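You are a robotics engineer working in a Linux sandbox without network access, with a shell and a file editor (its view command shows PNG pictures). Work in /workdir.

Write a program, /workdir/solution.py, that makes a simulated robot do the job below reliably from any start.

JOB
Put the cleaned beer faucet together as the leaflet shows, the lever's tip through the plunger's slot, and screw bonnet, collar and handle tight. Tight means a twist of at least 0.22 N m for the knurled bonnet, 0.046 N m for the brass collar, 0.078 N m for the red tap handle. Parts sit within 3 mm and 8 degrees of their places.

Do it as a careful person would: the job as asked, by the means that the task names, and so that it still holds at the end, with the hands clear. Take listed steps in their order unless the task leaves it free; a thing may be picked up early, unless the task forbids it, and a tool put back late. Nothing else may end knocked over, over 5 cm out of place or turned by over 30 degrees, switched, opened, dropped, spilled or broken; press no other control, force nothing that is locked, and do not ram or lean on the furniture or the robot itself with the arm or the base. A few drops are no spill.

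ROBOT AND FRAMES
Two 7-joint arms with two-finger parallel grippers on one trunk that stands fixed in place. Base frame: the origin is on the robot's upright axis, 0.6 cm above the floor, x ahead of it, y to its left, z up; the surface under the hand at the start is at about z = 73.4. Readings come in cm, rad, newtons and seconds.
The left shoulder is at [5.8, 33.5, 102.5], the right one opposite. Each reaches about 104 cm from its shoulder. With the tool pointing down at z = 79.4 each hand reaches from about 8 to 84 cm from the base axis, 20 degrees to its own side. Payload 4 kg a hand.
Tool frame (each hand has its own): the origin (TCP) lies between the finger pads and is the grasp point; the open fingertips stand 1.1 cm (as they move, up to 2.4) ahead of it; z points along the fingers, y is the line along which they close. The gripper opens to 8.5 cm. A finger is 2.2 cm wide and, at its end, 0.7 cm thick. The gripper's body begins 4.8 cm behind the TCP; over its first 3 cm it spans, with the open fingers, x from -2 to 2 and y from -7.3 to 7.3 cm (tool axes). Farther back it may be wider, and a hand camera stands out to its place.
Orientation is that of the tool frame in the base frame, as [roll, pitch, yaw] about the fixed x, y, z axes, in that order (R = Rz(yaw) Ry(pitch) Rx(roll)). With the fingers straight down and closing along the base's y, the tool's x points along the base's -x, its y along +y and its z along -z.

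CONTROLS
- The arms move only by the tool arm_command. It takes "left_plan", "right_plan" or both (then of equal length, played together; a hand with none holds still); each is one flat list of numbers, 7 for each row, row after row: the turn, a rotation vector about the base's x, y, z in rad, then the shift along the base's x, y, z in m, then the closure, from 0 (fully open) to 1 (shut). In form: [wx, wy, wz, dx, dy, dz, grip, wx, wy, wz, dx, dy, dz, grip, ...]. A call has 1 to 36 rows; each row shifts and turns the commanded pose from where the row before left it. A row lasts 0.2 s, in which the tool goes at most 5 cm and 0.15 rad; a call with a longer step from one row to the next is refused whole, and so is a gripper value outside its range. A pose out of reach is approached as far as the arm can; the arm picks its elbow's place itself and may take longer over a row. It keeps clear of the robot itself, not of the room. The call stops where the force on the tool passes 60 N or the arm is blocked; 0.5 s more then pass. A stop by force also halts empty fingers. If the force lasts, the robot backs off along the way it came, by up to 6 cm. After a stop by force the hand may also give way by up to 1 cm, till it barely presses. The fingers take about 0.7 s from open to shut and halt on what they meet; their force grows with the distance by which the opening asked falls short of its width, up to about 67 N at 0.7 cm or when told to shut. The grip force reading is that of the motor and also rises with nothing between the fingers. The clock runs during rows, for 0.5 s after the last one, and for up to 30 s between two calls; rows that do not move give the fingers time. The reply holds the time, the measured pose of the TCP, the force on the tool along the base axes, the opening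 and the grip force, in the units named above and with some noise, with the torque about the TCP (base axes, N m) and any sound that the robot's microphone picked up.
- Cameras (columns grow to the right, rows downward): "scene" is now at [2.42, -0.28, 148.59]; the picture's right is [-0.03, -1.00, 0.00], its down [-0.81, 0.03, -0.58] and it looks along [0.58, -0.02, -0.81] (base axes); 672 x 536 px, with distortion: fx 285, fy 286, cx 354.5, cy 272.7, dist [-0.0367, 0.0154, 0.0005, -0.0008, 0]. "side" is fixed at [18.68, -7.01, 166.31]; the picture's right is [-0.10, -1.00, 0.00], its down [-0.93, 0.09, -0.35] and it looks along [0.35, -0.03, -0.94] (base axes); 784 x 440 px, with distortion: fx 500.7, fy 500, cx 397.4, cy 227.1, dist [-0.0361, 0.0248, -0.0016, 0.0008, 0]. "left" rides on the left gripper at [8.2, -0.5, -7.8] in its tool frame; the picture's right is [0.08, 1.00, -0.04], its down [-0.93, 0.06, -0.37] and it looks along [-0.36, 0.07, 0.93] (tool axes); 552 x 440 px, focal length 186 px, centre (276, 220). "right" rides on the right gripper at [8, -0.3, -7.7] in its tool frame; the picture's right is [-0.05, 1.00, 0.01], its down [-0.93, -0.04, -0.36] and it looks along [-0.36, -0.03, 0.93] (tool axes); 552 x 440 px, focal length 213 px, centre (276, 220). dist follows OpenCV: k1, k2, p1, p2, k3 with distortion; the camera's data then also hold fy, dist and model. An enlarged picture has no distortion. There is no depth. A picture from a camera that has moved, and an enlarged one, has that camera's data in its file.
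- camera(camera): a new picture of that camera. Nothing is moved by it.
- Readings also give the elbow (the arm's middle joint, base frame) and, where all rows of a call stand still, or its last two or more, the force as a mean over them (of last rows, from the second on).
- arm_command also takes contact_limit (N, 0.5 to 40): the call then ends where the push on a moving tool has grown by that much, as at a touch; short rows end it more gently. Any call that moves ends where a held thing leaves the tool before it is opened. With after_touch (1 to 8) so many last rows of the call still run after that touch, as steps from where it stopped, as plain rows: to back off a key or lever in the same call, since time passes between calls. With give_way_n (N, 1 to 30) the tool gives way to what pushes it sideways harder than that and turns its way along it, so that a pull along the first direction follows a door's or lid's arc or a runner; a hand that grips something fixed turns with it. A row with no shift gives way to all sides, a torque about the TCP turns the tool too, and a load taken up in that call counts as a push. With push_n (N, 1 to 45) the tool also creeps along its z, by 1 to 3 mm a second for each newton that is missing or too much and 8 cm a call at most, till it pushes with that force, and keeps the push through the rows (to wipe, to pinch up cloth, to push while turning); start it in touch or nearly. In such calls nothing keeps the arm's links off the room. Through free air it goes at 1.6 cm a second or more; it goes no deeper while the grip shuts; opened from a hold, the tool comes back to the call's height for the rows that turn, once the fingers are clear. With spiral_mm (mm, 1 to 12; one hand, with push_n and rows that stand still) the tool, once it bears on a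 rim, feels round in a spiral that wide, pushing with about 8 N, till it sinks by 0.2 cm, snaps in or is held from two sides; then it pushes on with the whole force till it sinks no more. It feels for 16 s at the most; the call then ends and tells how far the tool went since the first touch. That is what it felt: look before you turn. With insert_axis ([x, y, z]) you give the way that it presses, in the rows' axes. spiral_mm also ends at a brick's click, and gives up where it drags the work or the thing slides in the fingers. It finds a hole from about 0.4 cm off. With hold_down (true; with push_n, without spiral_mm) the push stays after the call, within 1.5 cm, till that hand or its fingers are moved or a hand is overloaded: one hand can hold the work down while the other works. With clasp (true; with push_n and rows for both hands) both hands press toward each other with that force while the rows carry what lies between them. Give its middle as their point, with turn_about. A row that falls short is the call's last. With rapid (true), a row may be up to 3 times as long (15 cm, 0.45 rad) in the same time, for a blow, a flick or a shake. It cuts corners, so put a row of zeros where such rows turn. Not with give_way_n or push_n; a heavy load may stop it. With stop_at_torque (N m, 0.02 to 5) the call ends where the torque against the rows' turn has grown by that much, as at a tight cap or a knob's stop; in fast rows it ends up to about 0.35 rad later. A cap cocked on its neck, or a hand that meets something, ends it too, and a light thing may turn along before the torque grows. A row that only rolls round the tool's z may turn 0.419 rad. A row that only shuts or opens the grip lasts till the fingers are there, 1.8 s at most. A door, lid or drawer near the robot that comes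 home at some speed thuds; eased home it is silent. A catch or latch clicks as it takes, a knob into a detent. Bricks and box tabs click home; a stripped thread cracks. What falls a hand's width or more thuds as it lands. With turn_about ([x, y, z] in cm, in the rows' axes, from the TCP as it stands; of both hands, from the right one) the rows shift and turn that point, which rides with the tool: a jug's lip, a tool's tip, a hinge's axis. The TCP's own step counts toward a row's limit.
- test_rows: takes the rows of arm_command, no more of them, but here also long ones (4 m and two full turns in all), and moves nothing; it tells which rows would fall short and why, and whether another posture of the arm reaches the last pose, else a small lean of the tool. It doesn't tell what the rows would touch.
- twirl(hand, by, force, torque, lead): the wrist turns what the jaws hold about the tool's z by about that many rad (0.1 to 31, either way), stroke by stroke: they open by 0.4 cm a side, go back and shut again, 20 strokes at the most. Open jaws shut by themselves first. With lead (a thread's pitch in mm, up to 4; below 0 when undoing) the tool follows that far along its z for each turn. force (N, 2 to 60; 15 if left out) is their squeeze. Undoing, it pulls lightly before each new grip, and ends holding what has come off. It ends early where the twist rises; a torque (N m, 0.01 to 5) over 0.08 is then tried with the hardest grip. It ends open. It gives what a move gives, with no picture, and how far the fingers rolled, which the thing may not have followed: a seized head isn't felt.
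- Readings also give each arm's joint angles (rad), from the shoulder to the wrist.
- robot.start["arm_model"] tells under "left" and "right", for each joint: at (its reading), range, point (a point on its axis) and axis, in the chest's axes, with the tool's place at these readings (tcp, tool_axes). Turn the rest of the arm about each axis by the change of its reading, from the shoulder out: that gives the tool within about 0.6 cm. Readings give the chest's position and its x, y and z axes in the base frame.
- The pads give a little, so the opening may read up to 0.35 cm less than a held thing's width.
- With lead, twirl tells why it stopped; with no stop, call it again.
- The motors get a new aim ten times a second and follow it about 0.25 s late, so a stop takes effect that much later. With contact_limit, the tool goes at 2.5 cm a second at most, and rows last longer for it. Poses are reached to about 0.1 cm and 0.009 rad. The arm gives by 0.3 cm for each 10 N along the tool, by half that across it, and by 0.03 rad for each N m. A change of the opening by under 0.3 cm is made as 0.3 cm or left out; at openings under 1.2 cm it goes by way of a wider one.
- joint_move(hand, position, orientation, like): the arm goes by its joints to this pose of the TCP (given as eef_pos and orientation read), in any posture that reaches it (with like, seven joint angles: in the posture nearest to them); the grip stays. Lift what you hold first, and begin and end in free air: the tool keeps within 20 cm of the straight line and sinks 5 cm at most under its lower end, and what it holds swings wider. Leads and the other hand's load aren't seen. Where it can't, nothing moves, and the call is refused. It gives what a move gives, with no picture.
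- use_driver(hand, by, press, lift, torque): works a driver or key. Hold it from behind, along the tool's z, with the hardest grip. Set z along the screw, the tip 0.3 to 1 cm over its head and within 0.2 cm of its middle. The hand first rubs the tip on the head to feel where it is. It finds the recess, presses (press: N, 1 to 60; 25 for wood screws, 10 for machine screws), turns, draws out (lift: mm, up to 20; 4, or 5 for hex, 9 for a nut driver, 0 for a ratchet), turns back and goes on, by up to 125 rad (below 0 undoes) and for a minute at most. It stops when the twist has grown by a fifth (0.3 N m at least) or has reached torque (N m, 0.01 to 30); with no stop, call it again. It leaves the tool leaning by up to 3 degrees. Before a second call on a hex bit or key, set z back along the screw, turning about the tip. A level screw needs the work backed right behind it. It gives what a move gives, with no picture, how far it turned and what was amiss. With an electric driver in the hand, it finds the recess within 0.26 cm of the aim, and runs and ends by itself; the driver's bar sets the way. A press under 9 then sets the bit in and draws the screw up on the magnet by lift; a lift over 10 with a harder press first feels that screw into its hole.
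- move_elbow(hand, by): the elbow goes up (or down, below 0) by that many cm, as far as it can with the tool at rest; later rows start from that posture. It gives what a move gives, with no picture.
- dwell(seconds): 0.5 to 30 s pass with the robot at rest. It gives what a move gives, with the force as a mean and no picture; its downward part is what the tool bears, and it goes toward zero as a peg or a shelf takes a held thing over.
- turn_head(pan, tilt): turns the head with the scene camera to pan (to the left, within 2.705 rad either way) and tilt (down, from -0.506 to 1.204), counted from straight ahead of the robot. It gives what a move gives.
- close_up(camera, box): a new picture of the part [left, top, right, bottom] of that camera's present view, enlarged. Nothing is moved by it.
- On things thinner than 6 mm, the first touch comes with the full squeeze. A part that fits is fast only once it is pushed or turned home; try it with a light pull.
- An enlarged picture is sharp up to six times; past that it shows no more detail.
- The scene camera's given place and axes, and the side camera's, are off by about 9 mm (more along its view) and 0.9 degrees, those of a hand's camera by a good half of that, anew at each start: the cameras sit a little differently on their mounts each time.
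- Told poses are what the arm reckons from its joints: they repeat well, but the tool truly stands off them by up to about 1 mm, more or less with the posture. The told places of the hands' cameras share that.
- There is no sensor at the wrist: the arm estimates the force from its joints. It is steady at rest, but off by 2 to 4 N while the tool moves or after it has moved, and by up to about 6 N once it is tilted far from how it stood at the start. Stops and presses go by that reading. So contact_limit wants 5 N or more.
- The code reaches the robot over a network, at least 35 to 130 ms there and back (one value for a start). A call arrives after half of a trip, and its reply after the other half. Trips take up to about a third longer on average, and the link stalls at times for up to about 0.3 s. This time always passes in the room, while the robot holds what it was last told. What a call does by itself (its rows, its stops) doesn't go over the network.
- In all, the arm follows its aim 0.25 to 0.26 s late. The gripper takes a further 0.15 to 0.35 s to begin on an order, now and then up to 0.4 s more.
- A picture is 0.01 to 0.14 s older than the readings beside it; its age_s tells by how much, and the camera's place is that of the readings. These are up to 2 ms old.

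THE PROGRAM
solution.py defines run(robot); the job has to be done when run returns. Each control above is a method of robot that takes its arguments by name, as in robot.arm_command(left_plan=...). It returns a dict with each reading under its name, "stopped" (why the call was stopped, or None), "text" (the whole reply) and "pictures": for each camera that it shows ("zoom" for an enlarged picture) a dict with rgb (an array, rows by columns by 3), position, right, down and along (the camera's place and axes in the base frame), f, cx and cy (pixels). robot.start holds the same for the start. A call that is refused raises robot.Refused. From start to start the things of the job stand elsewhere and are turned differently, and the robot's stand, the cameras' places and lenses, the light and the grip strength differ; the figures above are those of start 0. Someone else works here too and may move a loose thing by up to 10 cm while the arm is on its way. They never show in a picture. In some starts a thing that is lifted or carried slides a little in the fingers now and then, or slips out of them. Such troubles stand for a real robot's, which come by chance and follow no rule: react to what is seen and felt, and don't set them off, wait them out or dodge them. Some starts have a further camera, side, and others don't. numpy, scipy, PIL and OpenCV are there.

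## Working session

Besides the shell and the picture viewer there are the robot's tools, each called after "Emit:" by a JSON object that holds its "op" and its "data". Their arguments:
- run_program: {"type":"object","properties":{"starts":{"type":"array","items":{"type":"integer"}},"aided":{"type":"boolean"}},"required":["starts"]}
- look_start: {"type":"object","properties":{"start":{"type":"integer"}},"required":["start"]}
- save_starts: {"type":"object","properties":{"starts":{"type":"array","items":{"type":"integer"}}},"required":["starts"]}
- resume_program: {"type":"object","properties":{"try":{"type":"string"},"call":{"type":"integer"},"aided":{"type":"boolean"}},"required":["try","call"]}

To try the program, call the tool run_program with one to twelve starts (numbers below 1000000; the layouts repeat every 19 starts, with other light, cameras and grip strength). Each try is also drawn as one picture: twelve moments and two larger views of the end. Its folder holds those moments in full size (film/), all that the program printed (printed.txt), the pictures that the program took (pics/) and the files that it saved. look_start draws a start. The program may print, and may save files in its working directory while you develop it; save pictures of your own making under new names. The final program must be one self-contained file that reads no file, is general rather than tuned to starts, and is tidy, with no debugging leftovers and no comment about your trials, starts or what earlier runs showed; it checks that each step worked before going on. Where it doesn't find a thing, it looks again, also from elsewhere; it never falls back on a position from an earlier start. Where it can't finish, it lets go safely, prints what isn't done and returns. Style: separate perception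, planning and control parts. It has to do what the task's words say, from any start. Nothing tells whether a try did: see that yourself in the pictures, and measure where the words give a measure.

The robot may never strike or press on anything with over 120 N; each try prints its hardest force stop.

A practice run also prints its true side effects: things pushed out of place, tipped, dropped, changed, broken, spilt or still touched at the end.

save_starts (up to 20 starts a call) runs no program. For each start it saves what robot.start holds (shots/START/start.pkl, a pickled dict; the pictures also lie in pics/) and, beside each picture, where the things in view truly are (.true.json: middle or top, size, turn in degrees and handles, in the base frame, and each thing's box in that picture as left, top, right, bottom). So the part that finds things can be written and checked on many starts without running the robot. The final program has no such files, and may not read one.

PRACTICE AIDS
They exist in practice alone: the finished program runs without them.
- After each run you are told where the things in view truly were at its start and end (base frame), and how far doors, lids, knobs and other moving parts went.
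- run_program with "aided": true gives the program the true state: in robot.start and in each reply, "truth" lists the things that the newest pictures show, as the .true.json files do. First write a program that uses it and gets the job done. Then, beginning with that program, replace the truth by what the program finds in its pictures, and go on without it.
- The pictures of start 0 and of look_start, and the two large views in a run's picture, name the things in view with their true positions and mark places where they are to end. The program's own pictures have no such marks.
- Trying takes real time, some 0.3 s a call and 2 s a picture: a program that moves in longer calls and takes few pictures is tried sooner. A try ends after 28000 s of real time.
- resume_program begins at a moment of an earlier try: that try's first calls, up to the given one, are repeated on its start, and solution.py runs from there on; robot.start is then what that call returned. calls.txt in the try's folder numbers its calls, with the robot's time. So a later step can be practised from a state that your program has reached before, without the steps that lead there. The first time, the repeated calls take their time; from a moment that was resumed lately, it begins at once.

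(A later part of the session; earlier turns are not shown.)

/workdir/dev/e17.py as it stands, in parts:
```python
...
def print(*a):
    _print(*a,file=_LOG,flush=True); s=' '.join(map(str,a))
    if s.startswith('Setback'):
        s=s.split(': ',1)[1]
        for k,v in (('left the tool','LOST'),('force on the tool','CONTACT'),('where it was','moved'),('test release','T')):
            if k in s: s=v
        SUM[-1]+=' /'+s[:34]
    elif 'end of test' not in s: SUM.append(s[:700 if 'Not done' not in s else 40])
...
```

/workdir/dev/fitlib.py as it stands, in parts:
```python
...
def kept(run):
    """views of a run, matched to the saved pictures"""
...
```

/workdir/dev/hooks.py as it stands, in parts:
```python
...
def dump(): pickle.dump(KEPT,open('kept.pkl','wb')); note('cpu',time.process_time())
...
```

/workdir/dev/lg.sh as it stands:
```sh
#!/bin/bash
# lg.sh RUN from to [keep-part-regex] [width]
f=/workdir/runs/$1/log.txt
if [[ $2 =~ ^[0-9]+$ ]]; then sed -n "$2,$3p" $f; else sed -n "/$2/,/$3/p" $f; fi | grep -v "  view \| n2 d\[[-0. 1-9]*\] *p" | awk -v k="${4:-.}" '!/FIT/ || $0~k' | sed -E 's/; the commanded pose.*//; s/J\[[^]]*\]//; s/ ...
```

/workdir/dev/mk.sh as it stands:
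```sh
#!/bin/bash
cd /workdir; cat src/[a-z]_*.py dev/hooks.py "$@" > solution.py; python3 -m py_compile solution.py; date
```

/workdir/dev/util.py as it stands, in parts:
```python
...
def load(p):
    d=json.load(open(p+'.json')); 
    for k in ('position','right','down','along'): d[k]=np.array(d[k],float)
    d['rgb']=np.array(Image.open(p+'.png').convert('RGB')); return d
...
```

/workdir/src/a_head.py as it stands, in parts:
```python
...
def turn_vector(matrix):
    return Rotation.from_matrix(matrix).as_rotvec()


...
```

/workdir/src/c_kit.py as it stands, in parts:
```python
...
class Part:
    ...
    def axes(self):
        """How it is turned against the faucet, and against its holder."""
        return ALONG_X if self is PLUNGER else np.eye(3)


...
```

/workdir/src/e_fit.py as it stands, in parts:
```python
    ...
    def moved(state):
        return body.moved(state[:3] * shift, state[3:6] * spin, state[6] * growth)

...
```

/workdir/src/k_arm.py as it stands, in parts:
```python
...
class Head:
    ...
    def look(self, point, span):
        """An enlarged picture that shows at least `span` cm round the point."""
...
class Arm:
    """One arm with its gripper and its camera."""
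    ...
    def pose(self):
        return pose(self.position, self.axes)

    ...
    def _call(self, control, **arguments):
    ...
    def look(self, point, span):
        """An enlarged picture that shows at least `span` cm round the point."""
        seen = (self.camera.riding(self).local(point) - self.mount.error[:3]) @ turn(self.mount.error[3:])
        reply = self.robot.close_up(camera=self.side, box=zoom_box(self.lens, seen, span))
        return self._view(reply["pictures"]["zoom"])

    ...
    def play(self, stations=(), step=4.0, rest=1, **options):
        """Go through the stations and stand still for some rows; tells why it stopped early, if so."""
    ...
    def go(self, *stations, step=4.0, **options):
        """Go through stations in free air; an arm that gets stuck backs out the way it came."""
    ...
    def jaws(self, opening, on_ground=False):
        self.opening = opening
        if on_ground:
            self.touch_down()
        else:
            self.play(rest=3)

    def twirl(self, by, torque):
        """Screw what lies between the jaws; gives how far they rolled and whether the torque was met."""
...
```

Emit:
{"op": "resume_program", "data": {"try": "037_start148", "call": 69, "aided": true}}

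```text
start 148: the program ran to its end; ended at 214 s after 54 calls; force stops 0; side effects: none; picture: runs/038_start148/film.png
truly, at the start (base frame, cm): valve plunger middle [56.1, -39.7, 77.1], turned -98.0 degrees; ball lever middle [57.2, -1.1, 78.9], turned -89.0 degrees; black ball washer middle [51.6, -1.2, 76.7], turned -95.0 degrees; blue friction washer middle [51.6, 4.1, 76.6], turned -93.0 degrees; knurled bonnet middle [52.4, 9.6, 76.6], turned 31.0 degrees; brass collar middle [57.3, 3.0, 76.0], turned -42.0 degrees; red tap handle middle [58.2, 9.8, 79.5], turned 72.0 degrees; plunger rest middle [56.2, -38.8, 75.8], turned -98.0 degrees; drying board middle [54.3, 4.3, 76.0], turned -89.0 degrees; white spacer middle [51.9, -57.0, 76.4], turned -125.0 degrees
truly, at the end (base frame, cm): valve plunger middle [65.6, -16.0, 82.4], turned -92.0 degrees; ball lever middle [65.6, -14.5, 85.1], turned -85.0 degrees; black ball washer middle [51.6, -1.2, 76.7], turned -95.0 degrees; blue friction washer middle [51.6, 4.1, 76.6], turned -93.0 degrees; knurled bonnet middle [52.4, 9.6, 76.6], turned 31.0 degrees; brass collar middle [57.3, 3.0, 76.0], turned -42.0 degrees; red tap handle middle [58.2, 9.8, 79.5], turned 72.0 degrees; drying board middle [54.3, 4.3, 76.0], turned -89.0 degrees; plunger rest middle [56.2, -38.8, 75.8], turned -98.0 degrees; faucet leaflet middle [96.1, -19.7, 87.2], turned -89.0 degrees
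0:0.0 m0.300 dy1 pt10 | 2:1.9 m0.250 dy3 pt11 | 4:3.8 m0.120 dy4 pt10 | 6:5.8 m0.160 dy6 pt8 | 8:7.8 m0.240 dy7 pt6 | 10:9.8 m0.190 dy9 pt3 | 12:12.2 m0.070 dy11 pt0 | 14:13.9 m0.080 dy11 pt0 | 16:15.8 m0.030 dy11 pt0 | 12:12.1 m0.250 dy8 pt0 | 8:8.1 m0.100 dy5 pt1 | 4:4.1 m0.290 dy1 pt1 | 0:0.1 m0.170 dy-3 pt1 | 0:0.1 m0.150 dy-3 pt1 | -4:-3.7 m0.020 dy-7 pt5 | -8:-7.8 m0.080 dy-11 pt1 | -12:-11.8 m0.050 dy-11 pt0 | -16:-15.7 m0.190 dy-11 pt1 | -20:-20.0 m0.150 dy-11 pt0 | -16:-16.2 m0.180 dy-9 pt1 | -12:-12.1 m0.080 dy-5 pt3 | -8:-8.0 m0.170 dy-1 pt4 | -4:-4.1 m0.150 dy3 pt5 | 0:-0.2 m0.150 dy7 pt3 | 0:-0.2 m0.140 dy7 pt3
['stopped', 'text', 't', 'left_eef_pos', 'left_orientation', 'left_force', 'left_mean force', 'left_moment', 'left_width', 'left_gripper_force', 'left_joint angles', 'left_elbow', 'right_eef_pos', 'right_orientation', 'right_force', 'right_mean force', 'right_moment', 'right_width', 'right_gripper_force', 'right_joint angles', 'right_elbow', "right joints allow a turn about the tool's z of", 'chest position', 'chest axes', 'head pan, tilt', 'truth', 'pictures']
-85.0 3
```

```bash
cd /workdir && for f in $(grep -l "'by': 3.0" runs/*/log.txt); do echo $f; grep -A1 "'by': 3.0" $f | sed -E "s/p\[.*J\[[^]]*\]//; s/'by': 3.0, 'force': 15, //; s/, 'lead': 1.5//; s/the twist at the wrist rose to the torque asked for/MET/; s/ +/ /g" | paste - - | cut -c1-260; done; grep -il crack runs/*/log.txt
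```

```text
runs/012_start0/log.txt
 [226.3] l twirl {'torque': 0.3} p[ 57.08 -12.89 85.59] lean[-0. 0.014] yaw0.667 f[ 1.3 -0.8 1.2] mz0.15 w4.49 g0.2 fingers rolled: 3.002 | strokes: 3	{'stopped': None, 't': 226.3, 'head pan, tilt': [-0.035, 0.948], 'fingers rolled': 3.002, 'strokes': 3, 'pict
--	 [245.2] l twirl {'torque': 0.3} p[ 57.15 -13.02 85.54] lean[-0. 0.014] yaw-0.239 f[-0.2 -1. 0.5] mz-0.04 w4.45 g0.1 fingers rolled: 3.002 | strokes: 2
{'stopped': None, 't': 245.2, 'head pan, tilt': [-0.035, 0.948], 'fingers rolled': 3.002, 'strokes': 2, 'pictures': {}}	--
 [272.9] l twirl {'torque': 0.3} p[ 57.01 -12.89 85.59] lean[0.001 0.01 ] yaw-0.110 f[ 0.5 -1.5 -0.4] mz-0.05 w4.45 g0.0 fingers rolled: 3.002 | strokes: 3	{'stopped': None, 't': 272.9, 'head pan, tilt': [-0.035, 0.948], 'fingers rolled': 3.002, 'strokes': 3, 
--	 [300.9] l twirl {'torque': 0.3} p[ 57.04 -12.9 85.5 ] lean[-0.001 0.01 ] yaw0.030 f[ 1.4 -2.4 0.9] mz-0.16 w4.45 g0.0 fingers rolled: 3.002 | strokes: 3
{'stopped': None, 't': 300.9, 'head pan, tilt': [-0.035, 0.948], 'fingers rolled': 3.002, 'strokes': 3, 'pictures': {}}	--
 [327.9] l twirl {'torque': 0.3} p[ 57.02 -12.92 85.46] lean[0.006 0.012] yaw0.168 f[ 0.1 -0.1 0.1] mz0.04 w4.45 g0.1 fingers rolled: 3.002 | strokes: 3	{'stopped': None, 't': 327.9, 'head pan, tilt': [-0.035, 0.948], 'fingers rolled': 3.002, 'strokes': 3, 'pi
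--	 [351.7] l twirl {'torque': 0.3} p[ 57.12 -12.91 85.52] lean[0.003 0.022] yaw1.449 f[-0. 0.2 0.6] mz0.05 w4.39 g0.0 fingers rolled: 0.698 | strokes: 3 | stopped: MET
{'stopped': 'MET', 't': 351.7, 'head pan, tilt': [-0.035, 0.948], 'fingers rolled': 0.698, 'strokes': 3, 'pictures': {}}	--
 [365.1] l twirl {'torque': 0.3} p[ 57.12 -12.91 85.54] lean[0.003 0.022] yaw1.433 f[ 1.3 -1.6 2. ] mz-0.05 w4.49 g0.0 fingers rolled: 0.017 | strokes: 2 | stopped: MET	{'stopped': 'MET', 't': 365.1, 'head pan, tilt': [-0.035, 0.948], 'fingers rolled': 0.017, 
runs/014_start0/log.txt
 [378.9] l twirl {'torque': 0.2} p[ 57.12 -12.91 85.56] lean[0.001 0.023] yaw1.432 f[ 0.2 -0.9 -1.2] mz-0.04 w4.49 g0.0 fingers rolled: 0.0 | strokes: 2 | stopped: MET	 0.2 [('knurle', 50.0), ('knurle', 50.0), ('ball l', -94.0), ('brass ', 43.0)]
 [390.8] l twirl {'torque': 0.3} p[ 57.12 -12.91 85.58] lean[0.001 0.023] yaw1.434 f[ 0.1 -0.2 -0.6] mz0.04 w4.49 g0.1 fingers rolled: 0.0 | strokes: 2 | stopped: MET	 0.3 [('knurle', 48.0), ('knurle', 48.0), ('ball l', -94.0), ('brass ', 43.0)]
 [402.9] l twirl {'torque': 0.4} p[ 57.11 -12.94 85.62] lean[-0.001 0.022] yaw1.421 f[ 1.5 -2.5 0.5] mz0.20 w4.49 g0.1 fingers rolled: 0.0 | strokes: 2 | stopped: MET	 0.4 [('knurle', 46.0), ('knurle', 46.0), ('ball l', -94.0), ('brass ', 43.0)]
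 [414.9] l twirl {'torque': 0.5} p[ 57.11 -12.94 85.65] lean[-0.002 0.02 ] yaw1.400 f[-0.5 -0.3 -0.7] mz0.15 w4.45 g0.0 fingers rolled: 0.0 | strokes: 2 | stopped: MET	 0.5 [('knurle', 43.0), ('knurle', 43.0), ('ball l', -94.0), ('brass ', 43.0)]
 [427.3] l twirl {'torque': 0.7} p[ 57.09 -12.93 85.65] lean[-0.003 0.019] yaw1.358 f[-0.1 -0.6 0.6] mz0.03 w4.45 g0.1 fingers rolled: 0.017 | strokes: 2 | stopped: MET	 0.7 [('knurle', 38.0), ('knurle', 38.0), ('ball l', -94.0), ('brass ', 43.0)]
 [439.5] l twirl {'torque': 0.9} p[ 57.07 -12.93 85.63] lean[-0.006 0.016] yaw1.292 f[ 0.7 -2. 1. ] mz-0.01 w4.45 g0.1 fingers rolled: 0.0 | strokes: 2 | stopped: MET	 0.9 [('knurle', 33.0), ('knurle', 33.0), ('ball l', -94.0), ('brass ', 43.0)]
 [452.1] l twirl {'torque': 1.2} p[ 57.08 -12.9 85.63] lean[-0.004 0.013] yaw1.191 f[ 0.1 -2.2 0.9] mz-0.15 w4.45 g0.0 fingers rolled: 0.0 | strokes: 2 | stopped: MET	 1.2 [('knurle', 27.0), ('knurle', 27.0), ('ball l', -94.0), ('brass ', 43.0)]
 [464.7] l twirl {'torque': 1.6} p[ 57.11 -12.87 85.65] lean[-0.005 0.014] yaw0.995 f[-0.3 -0.8 0.2] mz0.04 w4.45 g0.2 fingers rolled: 0.0 | strokes: 2 | stopped: MET	 1.6 [('knurle', 18.0), ('knurle', 18.0), ('ball l', -94.0), ('brass ', 43.0)]
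 [486.6] l twirl {'torque': 2.2} p[ 56.82 -13.04 85.63] lean[-0.005 0.013] yaw0.127 f[ 0.4 -0.8 0. ] mz0.17 w4.39 g0.2 fingers rolled: 3.002 | strokes: 2	 2.2 [('knurle', 9.0), ('knurle', 9.0), ('ball l', -94.0), ('brass ', 43.0)]
runs/015_start0/log.txt
 [523.6] l twirl {'torque': 0.046} p[ 57.06 -12.9 87.69] lean[-0.015 -0.002] yaw1.086 f[-1.2 -1.1 0. ] mz0.00 w2.86 g0.0 fingers rolled: 0.017 | strokes: 2 | stopped: MET	 0.046 [('brass ', 101.0), ('knurle', 48.0), ('ball l', -97.0), ('brass ', 101.0)]
 [535.7] l twirl {'torque': 0.075} p[ 57.07 -12.87 87.71] lean[-0.015 -0.001] yaw1.020 f[ 1.6 -0. 0.1] mz0.01 w2.86 g0.2 fingers rolled: 0.017 | strokes: 2 | stopped: MET	 0.075 [('brass ', 102.0), ('knurle', 48.0), ('ball l', -97.0), ('brass ', 102.0)]
 [547.4] l twirl {'torque': 0.1} p[ 57.08 -12.84 87.72] lean[-0.016 -0.001] yaw0.906 f[-0.5 -2.8 1.2] mz0.05 w2.79 g0.2 fingers rolled: 0.052 | strokes: 2 | stopped: MET	 0.1 [('brass ', 102.0), ('knurle', 48.0), ('ball l', -97.0), ('brass ', 102.0)]
 [559.2] l twirl {'torque': 0.15} p[ 57.08 -12.84 87.73] lean[-0.016 0. ] yaw0.821 f[-0.1 -1.6 -0.1] mz0.06 w2.79 g0.2 fingers rolled: 0.035 | strokes: 2 | stopped: MET	 0.15 [('brass ', 102.0), ('knurle', 48.0), ('ball l', -97.0), ('brass ', 102.0)]
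 [570.8] l twirl {'torque': 0.2} p[ 57.1 -12.83 87.75] lean[-0.014 0.003] yaw0.751 f[-0.2 -0.1 2.2] mz0.09 w2.69 g0.0 fingers rolled: 0.035 | strokes: 2 | stopped: MET	 0.2 [('brass ', 102.0), ('knurle', 48.0), ('ball l', -97.0), ('brass ', 102.0)]
 [582.5] l twirl {'torque': 0.3} p[ 57.12 -12.81 87.76] lean[-0.015 0.001] yaw0.665 f[ 1. -2.2 -1.8] mz0.13 w2.72 g0.0 fingers rolled: 0.035 | strokes: 2 | stopped: MET	 0.3 [('brass ', 102.0), ('knurle', 48.0), ('ball l', -98.0), ('brass ', 102.0)]
 [594.4] l twirl {'torque': 0.4} p[ 57.13 -12.81 87.79] lean[-0.014 0.002] yaw0.588 f[ 0. -0.8 0.8] mz0.07 w2.86 g0.1 fingers rolled: 0.035 | strokes: 2 | stopped: MET	 0.4 [('brass ', 102.0), ('knurle', 48.0), ('ball l', -98.0), ('brass ', 102.0)]
 [606.7] l twirl {'torque': 0.6} p[ 57.15 -12.83 87.81] lean[-0.016 0.004] yaw0.447 f[ 0.6 -0.6 0.5] mz0.10 w2.86 g0.0 fingers rolled: 0.035 | strokes: 2 | stopped: MET	 0.6 [('brass ', 103.0), ('knurle', 48.0), ('ball l', -98.0), ('brass ', 103.0)]
 [619.2] l twirl {'torque': 0.9} p[ 57.23 -12.84 87.85] lean[-0.013 0.008] yaw0.103 f[-2.2 -0.9 0.8] mz0.00 w2.79 g0.0 fingers rolled: 0.175 | strokes: 2 | stopped: MET	 0.9 [('brass ', 101.0), ('knurle', 48.0), ('ball l', -98.0), ('brass ', 101.0)]
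runs/016_start0/log.txt
 [663.7] l twirl {'torque': 0.078} p[ 57.05 -12.94 93.6 ] lean[ 0.003 -0.005] yaw1.222 f[2.2 0.5 1.6] mz0.04 w3.57 g0.0 fingers rolled: 0.017 | strokes: 2 | stopped: MET	 0.078 [('red ta', -165.0), ('knurle', 47.0), ('ball l', -97.0), ('brass ', 99.0)]
 [675.6] l twirl {'torque': 0.12} p[ 57.05 -12.94 93.61] lean[ 0.003 -0.005] yaw1.145 f[-0.4 0.5 0.4] mz0.06 w3.57 g0.2 fingers rolled: 0.035 | strokes: 2 | stopped: MET	 0.12 [('red ta', -170.0), ('knurle', 46.0), ('ball l', -97.0), ('brass ', 98.0)]
 [687.7] l twirl {'torque': 0.16} p[ 57.06 -12.92 93.62] lean[ 0.003 -0.005] yaw1.121 f[-0.1 -0.8 1.6] mz0.02 w3.57 g0.3 fingers rolled: 0.017 | strokes: 2 | stopped: MET	 0.16 [('red ta', -170.0), ('knurle', 45.0), ('ball l', -97.0), ('brass ', 97.0)]
 [699.4] l twirl {'torque': 0.2} p[ 57.07 -12.91 93.64] lean[ 0.003 -0.005] yaw1.119 f[ 0.6 -1.3 -0.3] mz0.04 w3.57 g0.0 fingers rolled: 0.0 | strokes: 2 | stopped: MET	 0.2 [('red ta', -170.0), ('knurle', 45.0), ('ball l', -97.0), ('brass ', 97.0)]
 [711.2] l twirl {'torque': 0.3} p[ 57.08 -12.89 93.65] lean[ 0.004 -0.004] yaw1.095 f[ 0.3 -0. 1.4] mz0.07 w3.57 g0.0 fingers rolled: 0.017 | strokes: 2 | stopped: MET	 0.3 [('red ta', -170.0), ('knurle', 44.0), ('ball l', -97.0), ('brass ', 97.0)]
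 [723.0] l twirl {'torque': 0.4} p[ 57.09 -12.88 93.65] lean[ 0.004 -0.007] yaw1.053 f[ 0.8 -0.3 1.4] mz-0.01 w3.57 g0.1 fingers rolled: 0.035 | strokes: 2 | stopped: MET	 0.4 [('red ta', -168.0), ('knurle', 44.0), ('ball l', -97.0), ('brass ', 97.0)]
 [735.4] l twirl {'torque': 0.6} p[ 57.08 -12.88 93.66] lean[ 0.005 -0.008] yaw0.903 f[-0.3 0.5 2.5] mz0.00 w3.57 g0.0 fingers rolled: 0.035 | strokes: 2 | stopped: MET	 0.6 [('red ta', -167.0), ('knurle', 44.0), ('ball l', -97.0), ('brass ', 97.0)]
 [747.5] l twirl {'torque': 0.9} p[ 57.03 -12.92 93.7 ] lean[ 0.006 -0.011] yaw0.770 f[-0.6 -0.3 -0.4] mz-0.07 w3.57 g0.2 fingers rolled: 0.035 | strokes: 2 | stopped: MET	 0.9 [('red ta', -170.0), ('knurle', 44.0), ('ball l', -97.0), ('brass ', 97.0)]
 [759.3] l twirl {'torque': 1.3} p[ 57.06 -12.89 93.71] lean[ 0.008 -0.012] yaw0.699 f[-1.4 -0.9 0.5] mz-0.01 w3.57 g0.2 fingers rolled: 0.035 | strokes: 2 | stopped: MET	 1.3 [('red ta', -169.0), ('knurle', 44.0), ('ball l', -97.0), ('brass ', 97.0)]
```

```bash
cd /workdir && grep -n twirl runs/033_start131/calls.txt | cut -d: -f2 | tr '\n' ';'; dev/lg.sh 033_start131 "tighten knurled" "pick red" XX 150 | grep -E "by|TRUE|##"; python3 - <<'E'
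import pickle,glob,numpy as np
for d in sorted(glob.glob('runs/03[0-7]_*')):
    try: K=pickle.load(open(d+'/kept.pkl','rb'))
    except Exception: continue
    a=[k for k in K if k['tag']=='insert brass collar']; b=[k for k in K if k['tag']=='insert red tap handle']
    if not a or not b or not K[-1]['tag'].startswith('tighten red'): continue
    f=lambda k:((k['truth']['ball lever']['yaw']-k['truth']['valve plunger']['yaw']+90)%180-90)
    sides=[[k['side'][0] for k in K if k['tag']=='tighten '+n][-1] for n in ('knurled bonnet','brass collar','red tap handle')]
    print(d[5:].replace('_start','/'),'s%.2f'%K[-1]['state']['faucet'][2],''.join(sides),'pt%d'%((a[-1]['truth']['valve plunger']['tilt']+90)%180-90),'%d>%d>%d'%(f(a[-1]),f(b[-1]),f(K[-1])),end='; ')
E
```

```text
139 374.9 s twirl;143 398.5 s twirl;146 414.4 s twirl;179 546.0 s twirl;184 620.0 s twirl;187 634.7 s twirl;216 740.0 s twirl;221 813.0 s twirl;224 827.4 s twirl;## tighten bonnet cpu 99
 TRUE bonnet ([55.2, -6.1, 84.9], -41.0, 0, [83.7, 86.0])
 [374.9] r {'by': 31, 'force': 15, 'torque': 0.45, 'lead': 1.5} p[55.24 -6.09 86.09] lean[-0. -0.00] yaw-6.01 f[-0.5 0.6 -0.2] w4.48 g0.0 fingers roll
 TRUE bonnet ([55.2, -6.1, 84.5], 57.0, 0, [83.4, 85.6])
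 [398.5] r {'by': 31, 'force': 15, 'torque': 0.45, 'lead': 1.5} p[55.19 -6.08 86.01] lean[-0.00 -0.00] yaw-2.85 f[-0.3 -0.2 -1.2] w4.48 g0.1 fingers r
 TRUE bonnet ([55.2, -6.1, 84.5], -25.0, 0, [83.3, 85.6])
 [414.4] r {'by': 31, 'force': 15, 'torque': 0.45, 'lead': 1.5} p[55.17 -6.04 86.08] lean[-0. 0.00] yaw-1.47 f[-1. 0.6 -1.7] w4.48 g0.0 fingers rolled
 TRUE bonnet ([55.2, -6.1, 84.5], -25.0, 0, [83.3, 85.6])
## pick collar cpu 101
 TRUE collar ([50.9, 20.8, 75.4], -24.0, 0, [74.9, 75.9])
## insert collar cpu 121
 TRUE collar ([55.1, -6.1, 90.6], -63.0, 0, [90.1, 91.1])
 TRUE collar ([55.2, -6.1, 87.1], -63.0, 0, [86.6, 87.6])
## tighten collar cpu 123
 TRUE collar ([55.2, -6.1, 87.1], -63.0, 0, [86.6, 87.6])
 [546.0] l {'by': 31, 'force': 15, 'torque': 0.18, 'lead': 1.5} p[55.22 -6.09 88.74] lean[-0.01 -0.00] yaw-0.68 f[-1.6 0.4 1.6] w2.88 g0.1 fingers rol
 TRUE collar ([55.2, -6.1, 86.7], 177.0, 0, [86.2, 87.2])
 [620.0] l {'by': 31, 'force': 15, 'torque': 0.18, 'lead': 1.5} p[55.25 -6.13 88.69] lean[0.00 0.00] yaw2.50 f[-2.8 1.6 0.9] w2.77 g0.1 fingers rolled
 TRUE collar ([55.2, -6.1, 86.4], 179.0, 0, [85.9, 86.9])
 [634.7] l {'by': 31, 'force': 15, 'torque': 0.18, 'lead': 1.5} p[55.2 -5.99 88.4] lean[0.00 0.] yaw1.34 f[-3. 2.8 0.3] w2.83 g0.1 fingers rolled: 0.0
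 TRUE collar ([55.2, -6.1, 86.4], 177.0, 0, [85.9, 86.9])
## pick handle cpu 124
030/109 s1.04 rrr pt11 0>0>-7; 030/111 s0.99 rrr pt3 6>6>6; 030/112 s1.02 rll pt5 0>0>-2; 030/113 s0.97 lll pt11 1>-5>-9; 031/103 s1.04 lll pt7 -4>-4>-4; 031/104 s1.07 llr pt2 0>-3>-9; 031/114 s1.00 rrr pt3 0>0>-5; 031/115 s0.96 rrr pt7 0>0>0; 031/117 s1.02 rrr pt2 -2>-2>-3; 032/116 s1.00 rll pt11 0>0>0; 032/118 s1.07 lll pt11 0>0>-5; 032/119 s0.97 rll pt11 1>1>-2; 032/120 s1.06 rrr pt-11 0>0>-2; 032/121 s0.94 lll pt11 0>0>0; 032/122 s1.06 lll pt2 -2>-5>-10; 032/123 s1.06 llr pt3 0>0>-2; 032/124 s0.94 lll pt11 0>0>-3; 033/125 s1.08 rrr pt11 0>-7>-10; 033/126 s0.95 rrr pt11 0>0>-4; 033/127 s1.05 rrl pt11 1>1>0; 033/128 s1.04 rrr pt11 0>0>0; 033/129 s1.00 rrr pt8 0>0>-3; 033/131 s1.01 rll pt2 0>-9>-10; 033/132 s0.98 lll pt11 -1>-1>-3; 033/133 s1.00 rrr pt5 0>0>0; 033/134 s0.96 rrr pt9 0>0>0; 034/136 s1.01 rrr pt11 0>-6>-11; 034/139 s1.06 rrr pt11 0>-2>-10; 034/140 s0.94 rrr pt11 0>-1>-4; 036/130 s0.99 rrr pt6 -62>-62>-65; 036/141 s1.05 lll pt-56 -57>-57>-58; 036/142 s1.07 rlr pt-1 -9>-9>-9; 036/143 s0.94 lll pt3 12>12>11; 036/144 s1.08 rrr pt24 -86>-86>83; 036/145 s0.95 rrr pt-11 0>2>-8; 036/146 s1.04 rrl pt5 -81>-81>-81; 037/147 s1.05 rrr pt1 8>8>0; 037/148 s1.00 rrr pt10 1>1>1; 037/149 s0.99 rrr pt0 7>7>7; 037/150 s1.01 rll pt11 0>0>-4; 037/151 s0.99 lll pt7 1>1>1; 037/152 s1.00 rrr pt-11 0>0>0; 037/153 s0.96 rrr pt11 -1>-2>-8; 037/154 s1.01 rll pt11 -2>-2>-10; 
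```

```bash
cd /workdir && cat > dev/e19.py <<'E'
def state(A,label):
    A.look(A.position-3*Z,6); y=lambda n:TRUTH[n]['yaw']
    print(label,'dy%d pt%d bonnet%d collar-lever %d handle-lever %d'%((y('ball lever')-y('valve plunger')+90)%180-90,TRUTH['valve plunger']['tilt'],y('knurled bonnet'),(y('brass collar')-y('ball lever'))%360,(y('red tap handle')-y('ball lever'))%360 if 'red tap handle' in TRUTH else 0))
def run(robot):
  try:
    A=Arm(robot,'left'); home=A.pose; state(A,'start')
    for t in (0.07,0.07,0.07,0.08,0.1,0.1,0.14,0.18,0.25):
        state(A,'%.2f %s'%(t,A.twirl(31,t)))
  except Exception: print(traceback.format_exc()[-700:])
  finally: dump()
E
dev/mk.sh dev/e19.py; sed -n 179,184p runs/033_start131/calls.txt
```

```text
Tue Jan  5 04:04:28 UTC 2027
179 546.0 s twirl
180 546.1 s close_up
181 550.5 s arm_command
182 551.4 s arm_command
183 552.4 s arm_command
184 620.0 s twirl
```

Emit:
{"op": "resume_program", "data": {"try": "033_start131", "call": 183, "aided": true}}

```text
start 131: the program ran to its end; ended at 716 s after 20 calls; force stops 0; side effects: none; picture: runs/039_start131/film.png
truly, at the start (base frame, cm): valve plunger middle [61.0, -25.2, 76.6], turned -75.0 degrees; ball lever middle [54.6, 16.6, 78.4], turned -58.0 degrees; black ball washer middle [49.9, 13.7, 76.2], turned -44.0 degrees; blue friction washer middle [46.8, 18.2, 76.1], turned -44.0 degrees; knurled bonnet middle [43.3, 21.7, 76.1], turned 73.0 degrees; brass collar middle [50.8, 20.8, 75.4], turned -24.0 degrees; red tap handle middle [48.7, 26.0, 79.0], turned 159.0 degrees; drying board middle [49.3, 19.8, 75.5], turned -58.0 degrees; plunger rest middle [60.8, -24.3, 75.3], turned -75.0 degrees; faucet leaflet middle [81.1,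 -17.6, 88.2], turned -93.0 degrees
truly, at the end (base frame, cm): valve plunger middle [55.3, -7.6, 82.0], turned -84.0 degrees; ball lever middle [55.2, -6.1, 84.7], turned -94.0 degrees; black ball washer middle [55.2, -6.1, 84.6], turned -18.0 degrees; blue friction washer middle [55.2, -6.1, 85.0], turned -19.0 degrees; knurled bonnet middle [55.2, -6.1, 84.5], turned -34.0 degrees; brass collar middle [55.2, -6.1, 86.4], turned 175.0 degrees; red tap handle middle [48.7, 26.0, 79.0], turned 159.0 degrees; plunger rest middle [60.8, -24.3, 75.3], turned -75.0 degrees; white spacer middle [50.7, -59.9, 75.9], turned -68.0 degrees; white spacer middle [49.7, -63.1, 75.9], turned -83.0 degrees; faucet leaflet middle [81.1, -17.6, 88.2], turned -93.0 degrees; rubber bumper middle [50.6, -70.0, 75.0], turned -83.0 degrees; drying board middle [49.3, 19.8, 75.5], turned -58.0 degrees; rubber bumper middle [58.5, -69.1, 75.0], turned -83.0 degrees; black rod grip middle [68.4, -67.9, 77.6], turned -83.0 degrees; scrap tray middle [69.3, -55.3, 75.5], turned -46.0 degrees
start dy0 pt2 bonnet-25 collar-lever 260 handle-lever 242
0.07 (12.2, True) dy-5 pt1 bonnet-30 collar-lever 270 handle-lever 247
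0.07 (0.035, True) dy-6 pt1 bonnet-30 collar-lever 269 handle-lever 248
0.07 (0.017, True) dy-6 pt1 bonnet-30 collar-lever 270 handle-lever 248
0.08 (0.035, True) dy-6 pt1 bonnet-30 collar-lever 271 handle-lever 248
0.10 (0.035, True) dy-8 pt2 bonnet-31 collar-lever 271 handle-lever 250
0.10 (0.035, True) dy-10 pt0 bonnet-33 collar-lever 269 handle-lever 252
0.14 (0.035, True) dy-10 pt0 bonnet-34 collar-lever 269 handle-lever 253
0.18 (0.017, True) dy-10 pt1 bonnet-34 collar-lever 269 handle-lever 253
0.25 (0.035, True) dy-10 pt1 bonnet-34 collar-lever 269 handle-lever 253
```

```bash
cd /workdir && python3 - <<'E'
s=open('dev/e19.py').read()
s=s.replace("""    for t in (0.07,0.07,0.07,0.08,0.1,0.1,0.14,0.18,0.25):
""","""    A.jaws(4.0); A.go(home.moved(Z*(86.05-home.position[2])),step=0.5)
    for t in (0.45,0.9,0.9): state(A,'B %.2f %s'%(t,A.twirl(31,t)))
    A.go(A.pose.moved(Z*(home.position[2]-A.position[2])),step=0.5); A.go(home); A.jaws(2.88)
    for t in (0.18,0.18,0.18,0.21,0.21,0.21):
""")
open('dev/e19.py','w').write(s)
E
dev/mk.sh dev/e19.py
```

```text
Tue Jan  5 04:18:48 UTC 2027
```

Emit:
{"op": "resume_program", "data": {"try": "033_start131", "call": 183, "aided": true}}

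```text
start 131: the program ran to its end; ended at 727 s after 25 calls; force stops 0; side effects: none; picture: runs/040_start131/film.png
truly, at the start (base frame, cm): valve plunger middle [61.0, -25.2, 76.6], turned -75.0 degrees; ball lever middle [54.6, 16.6, 78.4], turned -58.0 degrees; black ball washer middle [49.9, 13.7, 76.2], turned -44.0 degrees; blue friction washer middle [46.8, 18.2, 76.1], turned -44.0 degrees; knurled bonnet middle [43.3, 21.7, 76.1], turned 73.0 degrees; brass collar middle [50.8, 20.8, 75.4], turned -24.0 degrees; red tap handle middle [48.7, 26.0, 79.0], turned 159.0 degrees; drying board middle [49.3, 19.8, 75.5], turned -58.0 degrees; plunger rest middle [60.8, -24.3, 75.3], turned -75.0 degrees; faucet leaflet middle [81.1, -17.6, 88.2], turned -93.0 degrees
truly, at the end (base frame, cm): valve plunger middle [55.4, -7.6, 81.9], turned -83.0 degrees; ball lever middle [55.2, -6.1, 84.7], turned -83.0 degrees; knurled bonnet middle [55.2, -6.1, 84.5], turned -50.0 degrees; brass collar middle [55.2, -6.1, 86.4], turned -172.0 degrees; red tap handle middle [48.7, 26.0, 79.0], turned 159.0 degrees; plunger rest middle [60.8, -24.3, 75.3], turned -75.0 degrees; white spacer middle [50.7, -59.9, 75.9], turned -68.0 degrees; white spacer middle [49.7, -63.1, 75.9], turned -83.0 degrees; faucet leaflet middle [81.1, -17.6, 88.2], turned -93.0 degrees; rubber bumper middle [50.6, -70.0, 75.0], turned -83.0 degrees; drying board middle [49.3, 19.8, 75.5], turned -58.0 degrees; rubber bumper middle [58.5, -69.1, 75.0], turned -83.0 degrees; black rod grip middle [68.4, -67.9, 77.6], turned -83.0 degrees; scrap tray middle [69.3, -55.3, 75.5], turned -46.0 degrees
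start dy0 pt2 bonnet-25 collar-lever 260 handle-lever 242
B 0.45 (0.017, True) dy0 pt2 bonnet-28 collar-lever 260 handle-lever 242
B 0.90 (0.017, True) dy0 pt2 bonnet-43 collar-lever 260 handle-lever 242
B 0.90 (0.0, True) dy0 pt2 bonnet-50 collar-lever 260 handle-lever 242
0.18 (12.2, True) dy0 pt2 bonnet-50 collar-lever 271 handle-lever 242
0.18 (0.035, True) dy0 pt2 bonnet-50 collar-lever 271 handle-lever 242
0.18 (0.035, True) dy0 pt2 bonnet-50 collar-lever 271 handle-lever 242
0.21 (0.035, True) dy0 pt2 bonnet-50 collar-lever 268 handle-lever 242
0.21 (0.017, True) dy0 pt2 bonnet-50 collar-lever 269 handle-lever 242
0.21 (0.035, True) dy0 pt2 bonnet-50 collar-lever 271 handle-lever 242
```

```bash
cd /workdir && cat > dev/e19.py <<'E'
def state(A,label):
    A.look(A.position-3*Z,6); y=lambda n:TRUTH[n]['yaw']
    print(label,'dy%d bonnet%d c-l %d'%((y('ball lever')-y('valve plunger')+90)%180-90,y('knurled bonnet'),(y('brass collar')-y('ball lever'))%360))
def undo(A,force,torque):
    r=A._call(A.robot.twirl,hand=A.side,by=-0.3,force=force,torque=torque,lead=-1.5); A.aim,A.opening=A.pose,A.width
    state(A,'undo f%g t%g rolled %s %s'%(force,torque,r.get('fingers rolled'),(r['stopped'] or '')[:110]))
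def run(robot):
  try:
    A=Arm(robot,'left'); home=A.pose; state(A,'start'); undo(A,2,0.046); undo(A,4,0.046); A.go(home)
    A.jaws(4.0); A.go(home.moved(Z*(86.05-home.position[2])),step=0.5)
    for t in (0.9,0.9): state(A,'B %.2f %s'%(t,A.twirl(0.6,t)))
    A.go(A.pose.moved(Z*(home.position[2]-A.position[2])),step=0.5); A.go(home); A.jaws(2.88)
    for t in (0.18,0.18): state(A,'%.2f %s'%(t,A.twirl(31,t)))
    for f,t in ((2,0.046),(4,0.046),(6,0.06),(8,0.08),(15,0.08),(15,0.12),(15,0.2),(15,0.4)): undo(A,f,t)
  except Exception: print(traceback.format_exc()[-700:])
  finally: dump()
E
dev/mk.sh dev/e19.py
```

```text
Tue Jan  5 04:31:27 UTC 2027
```

Emit:
{"op": "resume_program", "data": {"try": "033_start131", "call": 183, "aided": true}}

```text
start 131: the program ran to its end; ended at 727 s after 36 calls; force stops 0; side effects: none; picture: runs/041_start131/film.png
truly, at the start (base frame, cm): valve plunger middle [61.0, -25.2, 76.6], turned -75.0 degrees; ball lever middle [54.6, 16.6, 78.4], turned -58.0 degrees; black ball washer middle [49.9, 13.7, 76.2], turned -44.0 degrees; blue friction washer middle [46.8, 18.2, 76.1], turned -44.0 degrees; knurled bonnet middle [43.3, 21.7, 76.1], turned 73.0 degrees; brass collar middle [50.8, 20.8, 75.4], turned -24.0 degrees; red tap handle middle [48.7, 26.0, 79.0], turned 159.0 degrees; drying board middle [49.3, 19.8, 75.5], turned -58.0 degrees; plunger rest middle [60.8, -24.3, 75.3], turned -75.0 degrees; faucet leaflet middle [81.1, -17.6, 88.2], turned -93.0 degrees
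truly, at the end (base frame, cm): valve plunger middle [55.4, -7.6, 81.9], turned -83.0 degrees; ball lever middle [55.2, -6.1, 84.7], turned -83.0 degrees; knurled bonnet middle [55.2, -6.1, 84.5], turned -57.0 degrees; brass collar middle [55.2, -6.1, 86.5], turned -34.0 degrees; red tap handle middle [48.7, 26.0, 79.0], turned 159.0 degrees; plunger rest middle [60.8, -24.3, 75.3], turned -75.0 degrees; white spacer middle [50.7, -59.9, 75.9], turned -68.0 degrees; white spacer middle [49.7, -63.1, 75.9], turned -83.0 degrees; faucet leaflet middle [81.1, -17.6, 88.2], turned -93.0 degrees; rubber bumper middle [50.6, -70.0, 75.0], turned -83.0 degrees; drying board middle [49.3, 19.8, 75.5], turned -58.0 degrees; rubber bumper middle [58.5, -69.1, 75.0], turned -83.0 degrees; black rod grip middle [68.4, -67.9, 77.6], turned -83.0 degrees; scrap tray middle [69.3, -55.3, 75.5], turned -46.0 degrees
start dy0 bonnet-25 c-l 260
undo f2 t0.046 rolled -0.297  dy0 bonnet-25 c-l 276
undo f4 t0.046 rolled -0.297  dy0 bonnet-25 c-l 294
B 0.90 (0.14, True) dy0 bonnet-50 c-l 294
B 0.90 (0.0, True) dy0 bonnet-57 c-l 294
0.18 (12.654, True) dy0 bonnet-57 c-l 271
0.18 (0.035, True) dy0 bonnet-57 c-l 270
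undo f2 t0.046 rolled -0.297  dy0 bonnet-57 c-l 287
undo f4 t0.046 rolled -0.297  dy0 bonnet-57 c-l 305
undo f6 t0.06 rolled -0.297  dy0 bonnet-57 c-l 322
undo f8 t0.08 rolled -0.297  dy0 bonnet-57 c-l 339
undo f15 t0.08 rolled -0.297  dy0 bonnet-57 c-l 357
undo f15 t0.12 rolled -0.297  dy0 bonnet-57 c-l 14
undo f15 t0.2 rolled -0.297  dy0 bonnet-57 c-l 31
undo f15 t0.4 rolled -0.297  dy0 bonnet-57 c-l 49
```

```bash
cd /workdir && cat > dev/e19.py <<'E'
NAME='brass collar'; BASE='ball lever'
def ang(A):
    A.look(A.position-3*Z,6); return (TRUTH[NAME]['yaw']-TRUTH[BASE]['yaw'])%360
def mz(A,n=4): return np.array([A._call(A.robot.dwell,seconds=0.5)[A.side+'_moment'][2] for _ in range(n)])
def probe(A,deg,gap):
    A.jaws(0); A.aim=A.pose; a=A.pose; A.play([a.moved(spin=Z*np.radians(deg))],rest=0); m1=mz(A); turned=np.degrees(turn_vector(A.axes@a.axes.T)[2]); a1=ang(A)
    A.jaws(gap); m2=mz(A)
    print('by %+.1f (%.1f): M'%(deg,turned),np.round(m1-m2.mean(),2),'noise %.3f'%m2.std(),'angle held %d, free %d'%(a1,ang(A)))
def run(robot):
  try:
    A=Arm(robot,'left'); home=A.pose
    A.jaws(4.0); A.go(home.moved(Z*(86.05-home.position[2])),step=0.5)
    for t in (0.9,0.9): A.twirl(0.6,t)
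    A.go(A.pose.moved(Z*(home.position[2]-A.position[2])),step=0.5); A.go(home); A.jaws(2.88)
    print('loose',ang(A)); probe(A,-4,2.88); probe(A,4,2.88)
    for t in (0.18,0.18): print(t,A.twirl(31,t),ang(A))
    A.go(home.moved(-0.3*Z))
    for d in (-3,-6,-10,1,1,1.5,1.5,2,2,3,4,-30): probe(A,d,2.88)
  except Exception: print(traceback.format_exc()[-700:])
  finally: dump()
E
dev/mk.sh dev/e19.py
```

```text
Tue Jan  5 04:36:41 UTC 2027
```

Emit:
{"op": "resume_program", "data": {"try": "033_start131", "call": 183, "aided": true}}

```text
start 131: the program ran to its end; ended at 850 s after 196 calls; force stops 0; side effects: none; picture: runs/042_start131/film.png
truly, at the start (base frame, cm): valve plunger middle [61.0, -25.2, 76.6], turned -75.0 degrees; ball lever middle [54.6, 16.6, 78.4], turned -58.0 degrees; black ball washer middle [49.9, 13.7, 76.2], turned -44.0 degrees; blue friction washer middle [46.8, 18.2, 76.1], turned -44.0 degrees; knurled bonnet middle [43.3, 21.7, 76.1], turned 73.0 degrees; brass collar middle [50.8, 20.8, 75.4], turned -24.0 degrees; red tap handle middle [48.7, 26.0, 79.0], turned 159.0 degrees; drying board middle [49.3, 19.8, 75.5], turned -58.0 degrees; plunger rest middle [60.8, -24.3, 75.3], turned -75.0 degrees; faucet leaflet middle [81.1, -17.6, 88.2], turned -93.0 degrees
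truly, at the end (base frame, cm): valve plunger middle [55.4, -7.6, 81.9], turned -83.0 degrees; ball lever middle [55.2, -6.1, 84.7], turned -83.0 degrees; knurled bonnet middle [55.2, -6.1, 84.5], turned -48.0 degrees; brass collar middle [55.2, -6.1, 86.4], turned -175.0 degrees; red tap handle middle [48.7, 26.0, 79.0], turned 159.0 degrees; plunger rest middle [60.8, -24.3, 75.3], turned -75.0 degrees; white spacer middle [50.7, -59.9, 75.9], turned -68.0 degrees; white spacer middle [49.7, -63.1, 75.9], turned -83.0 degrees; faucet leaflet middle [81.1, -17.6, 88.2], turned -93.0 degrees; rubber bumper middle [50.6, -70.0, 75.0], turned -83.0 degrees; drying board middle [49.3, 19.8, 75.5], turned -58.0 degrees; rubber bumper middle [58.5, -69.1, 75.0], turned -83.0 degrees; black rod grip middle [68.4, -67.9, 77.6], turned -83.0 degrees; scrap tray middle [69.3, -55.3, 75.5], turned -46.0 degrees
loose 260.0
by -4.0 (-4.1): M [-0.01  0.    0.   -0.01] noise 0.007 angle held 255, free 255
by +4.0 (4.3): M [ 0.   -0.01 -0.01  0.  ] noise 0.004 angle held 259, free 259
0.18 (12.322, True) 270.0
0.18 (0.035, True) 270.0
by -3.0 (-2.4): M [0.41 0.4  0.39 0.38] noise 0.008 angle held 268, free 268
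by -6.0 (-4.7): M [0.7  0.68 0.66 0.64] noise 0.005 angle held 268, free 268
by -10.0 (-9.2): M [0.32 0.31 0.29 0.28] noise 0.004 angle held 268, free 268
by +1.0 (1.0): M [-0.02 -0.03 -0.03 -0.05] noise 0.005 angle held 269, free 269
by +1.0 (0.8): M [-0.05 -0.04 -0.04 -0.05] noise 0.004 angle held 270, free 270
by +1.5 (1.4): M [-0.08 -0.08 -0.07 -0.07] noise 0.004 angle held 272, free 272
by +1.5 (1.4): M [-0.09 -0.08 -0.08 -0.08] noise 0.004 angle held 273, free 273
by +2.0 (2.2): M [-0.01 -0.02 -0.01 -0.01] noise 0.004 angle held 275, free 275
by +2.0 (1.7): M [0.01 0.01 0.02 0.02] noise 0.008 angle held 277, free 278
by +3.0 (2.7): M [-0.03 -0.02 -0.02 -0.02] noise 0.010 angle held 280, free 280
by +4.0 (4.0): M [-0.01 -0.01 -0.01 -0.01] noise 0.004 angle held 285, free 284
by -30.0 (-28.0): M [1.19 1.17 1.14 1.13] noise 0.008 angle held 267, free 268
```

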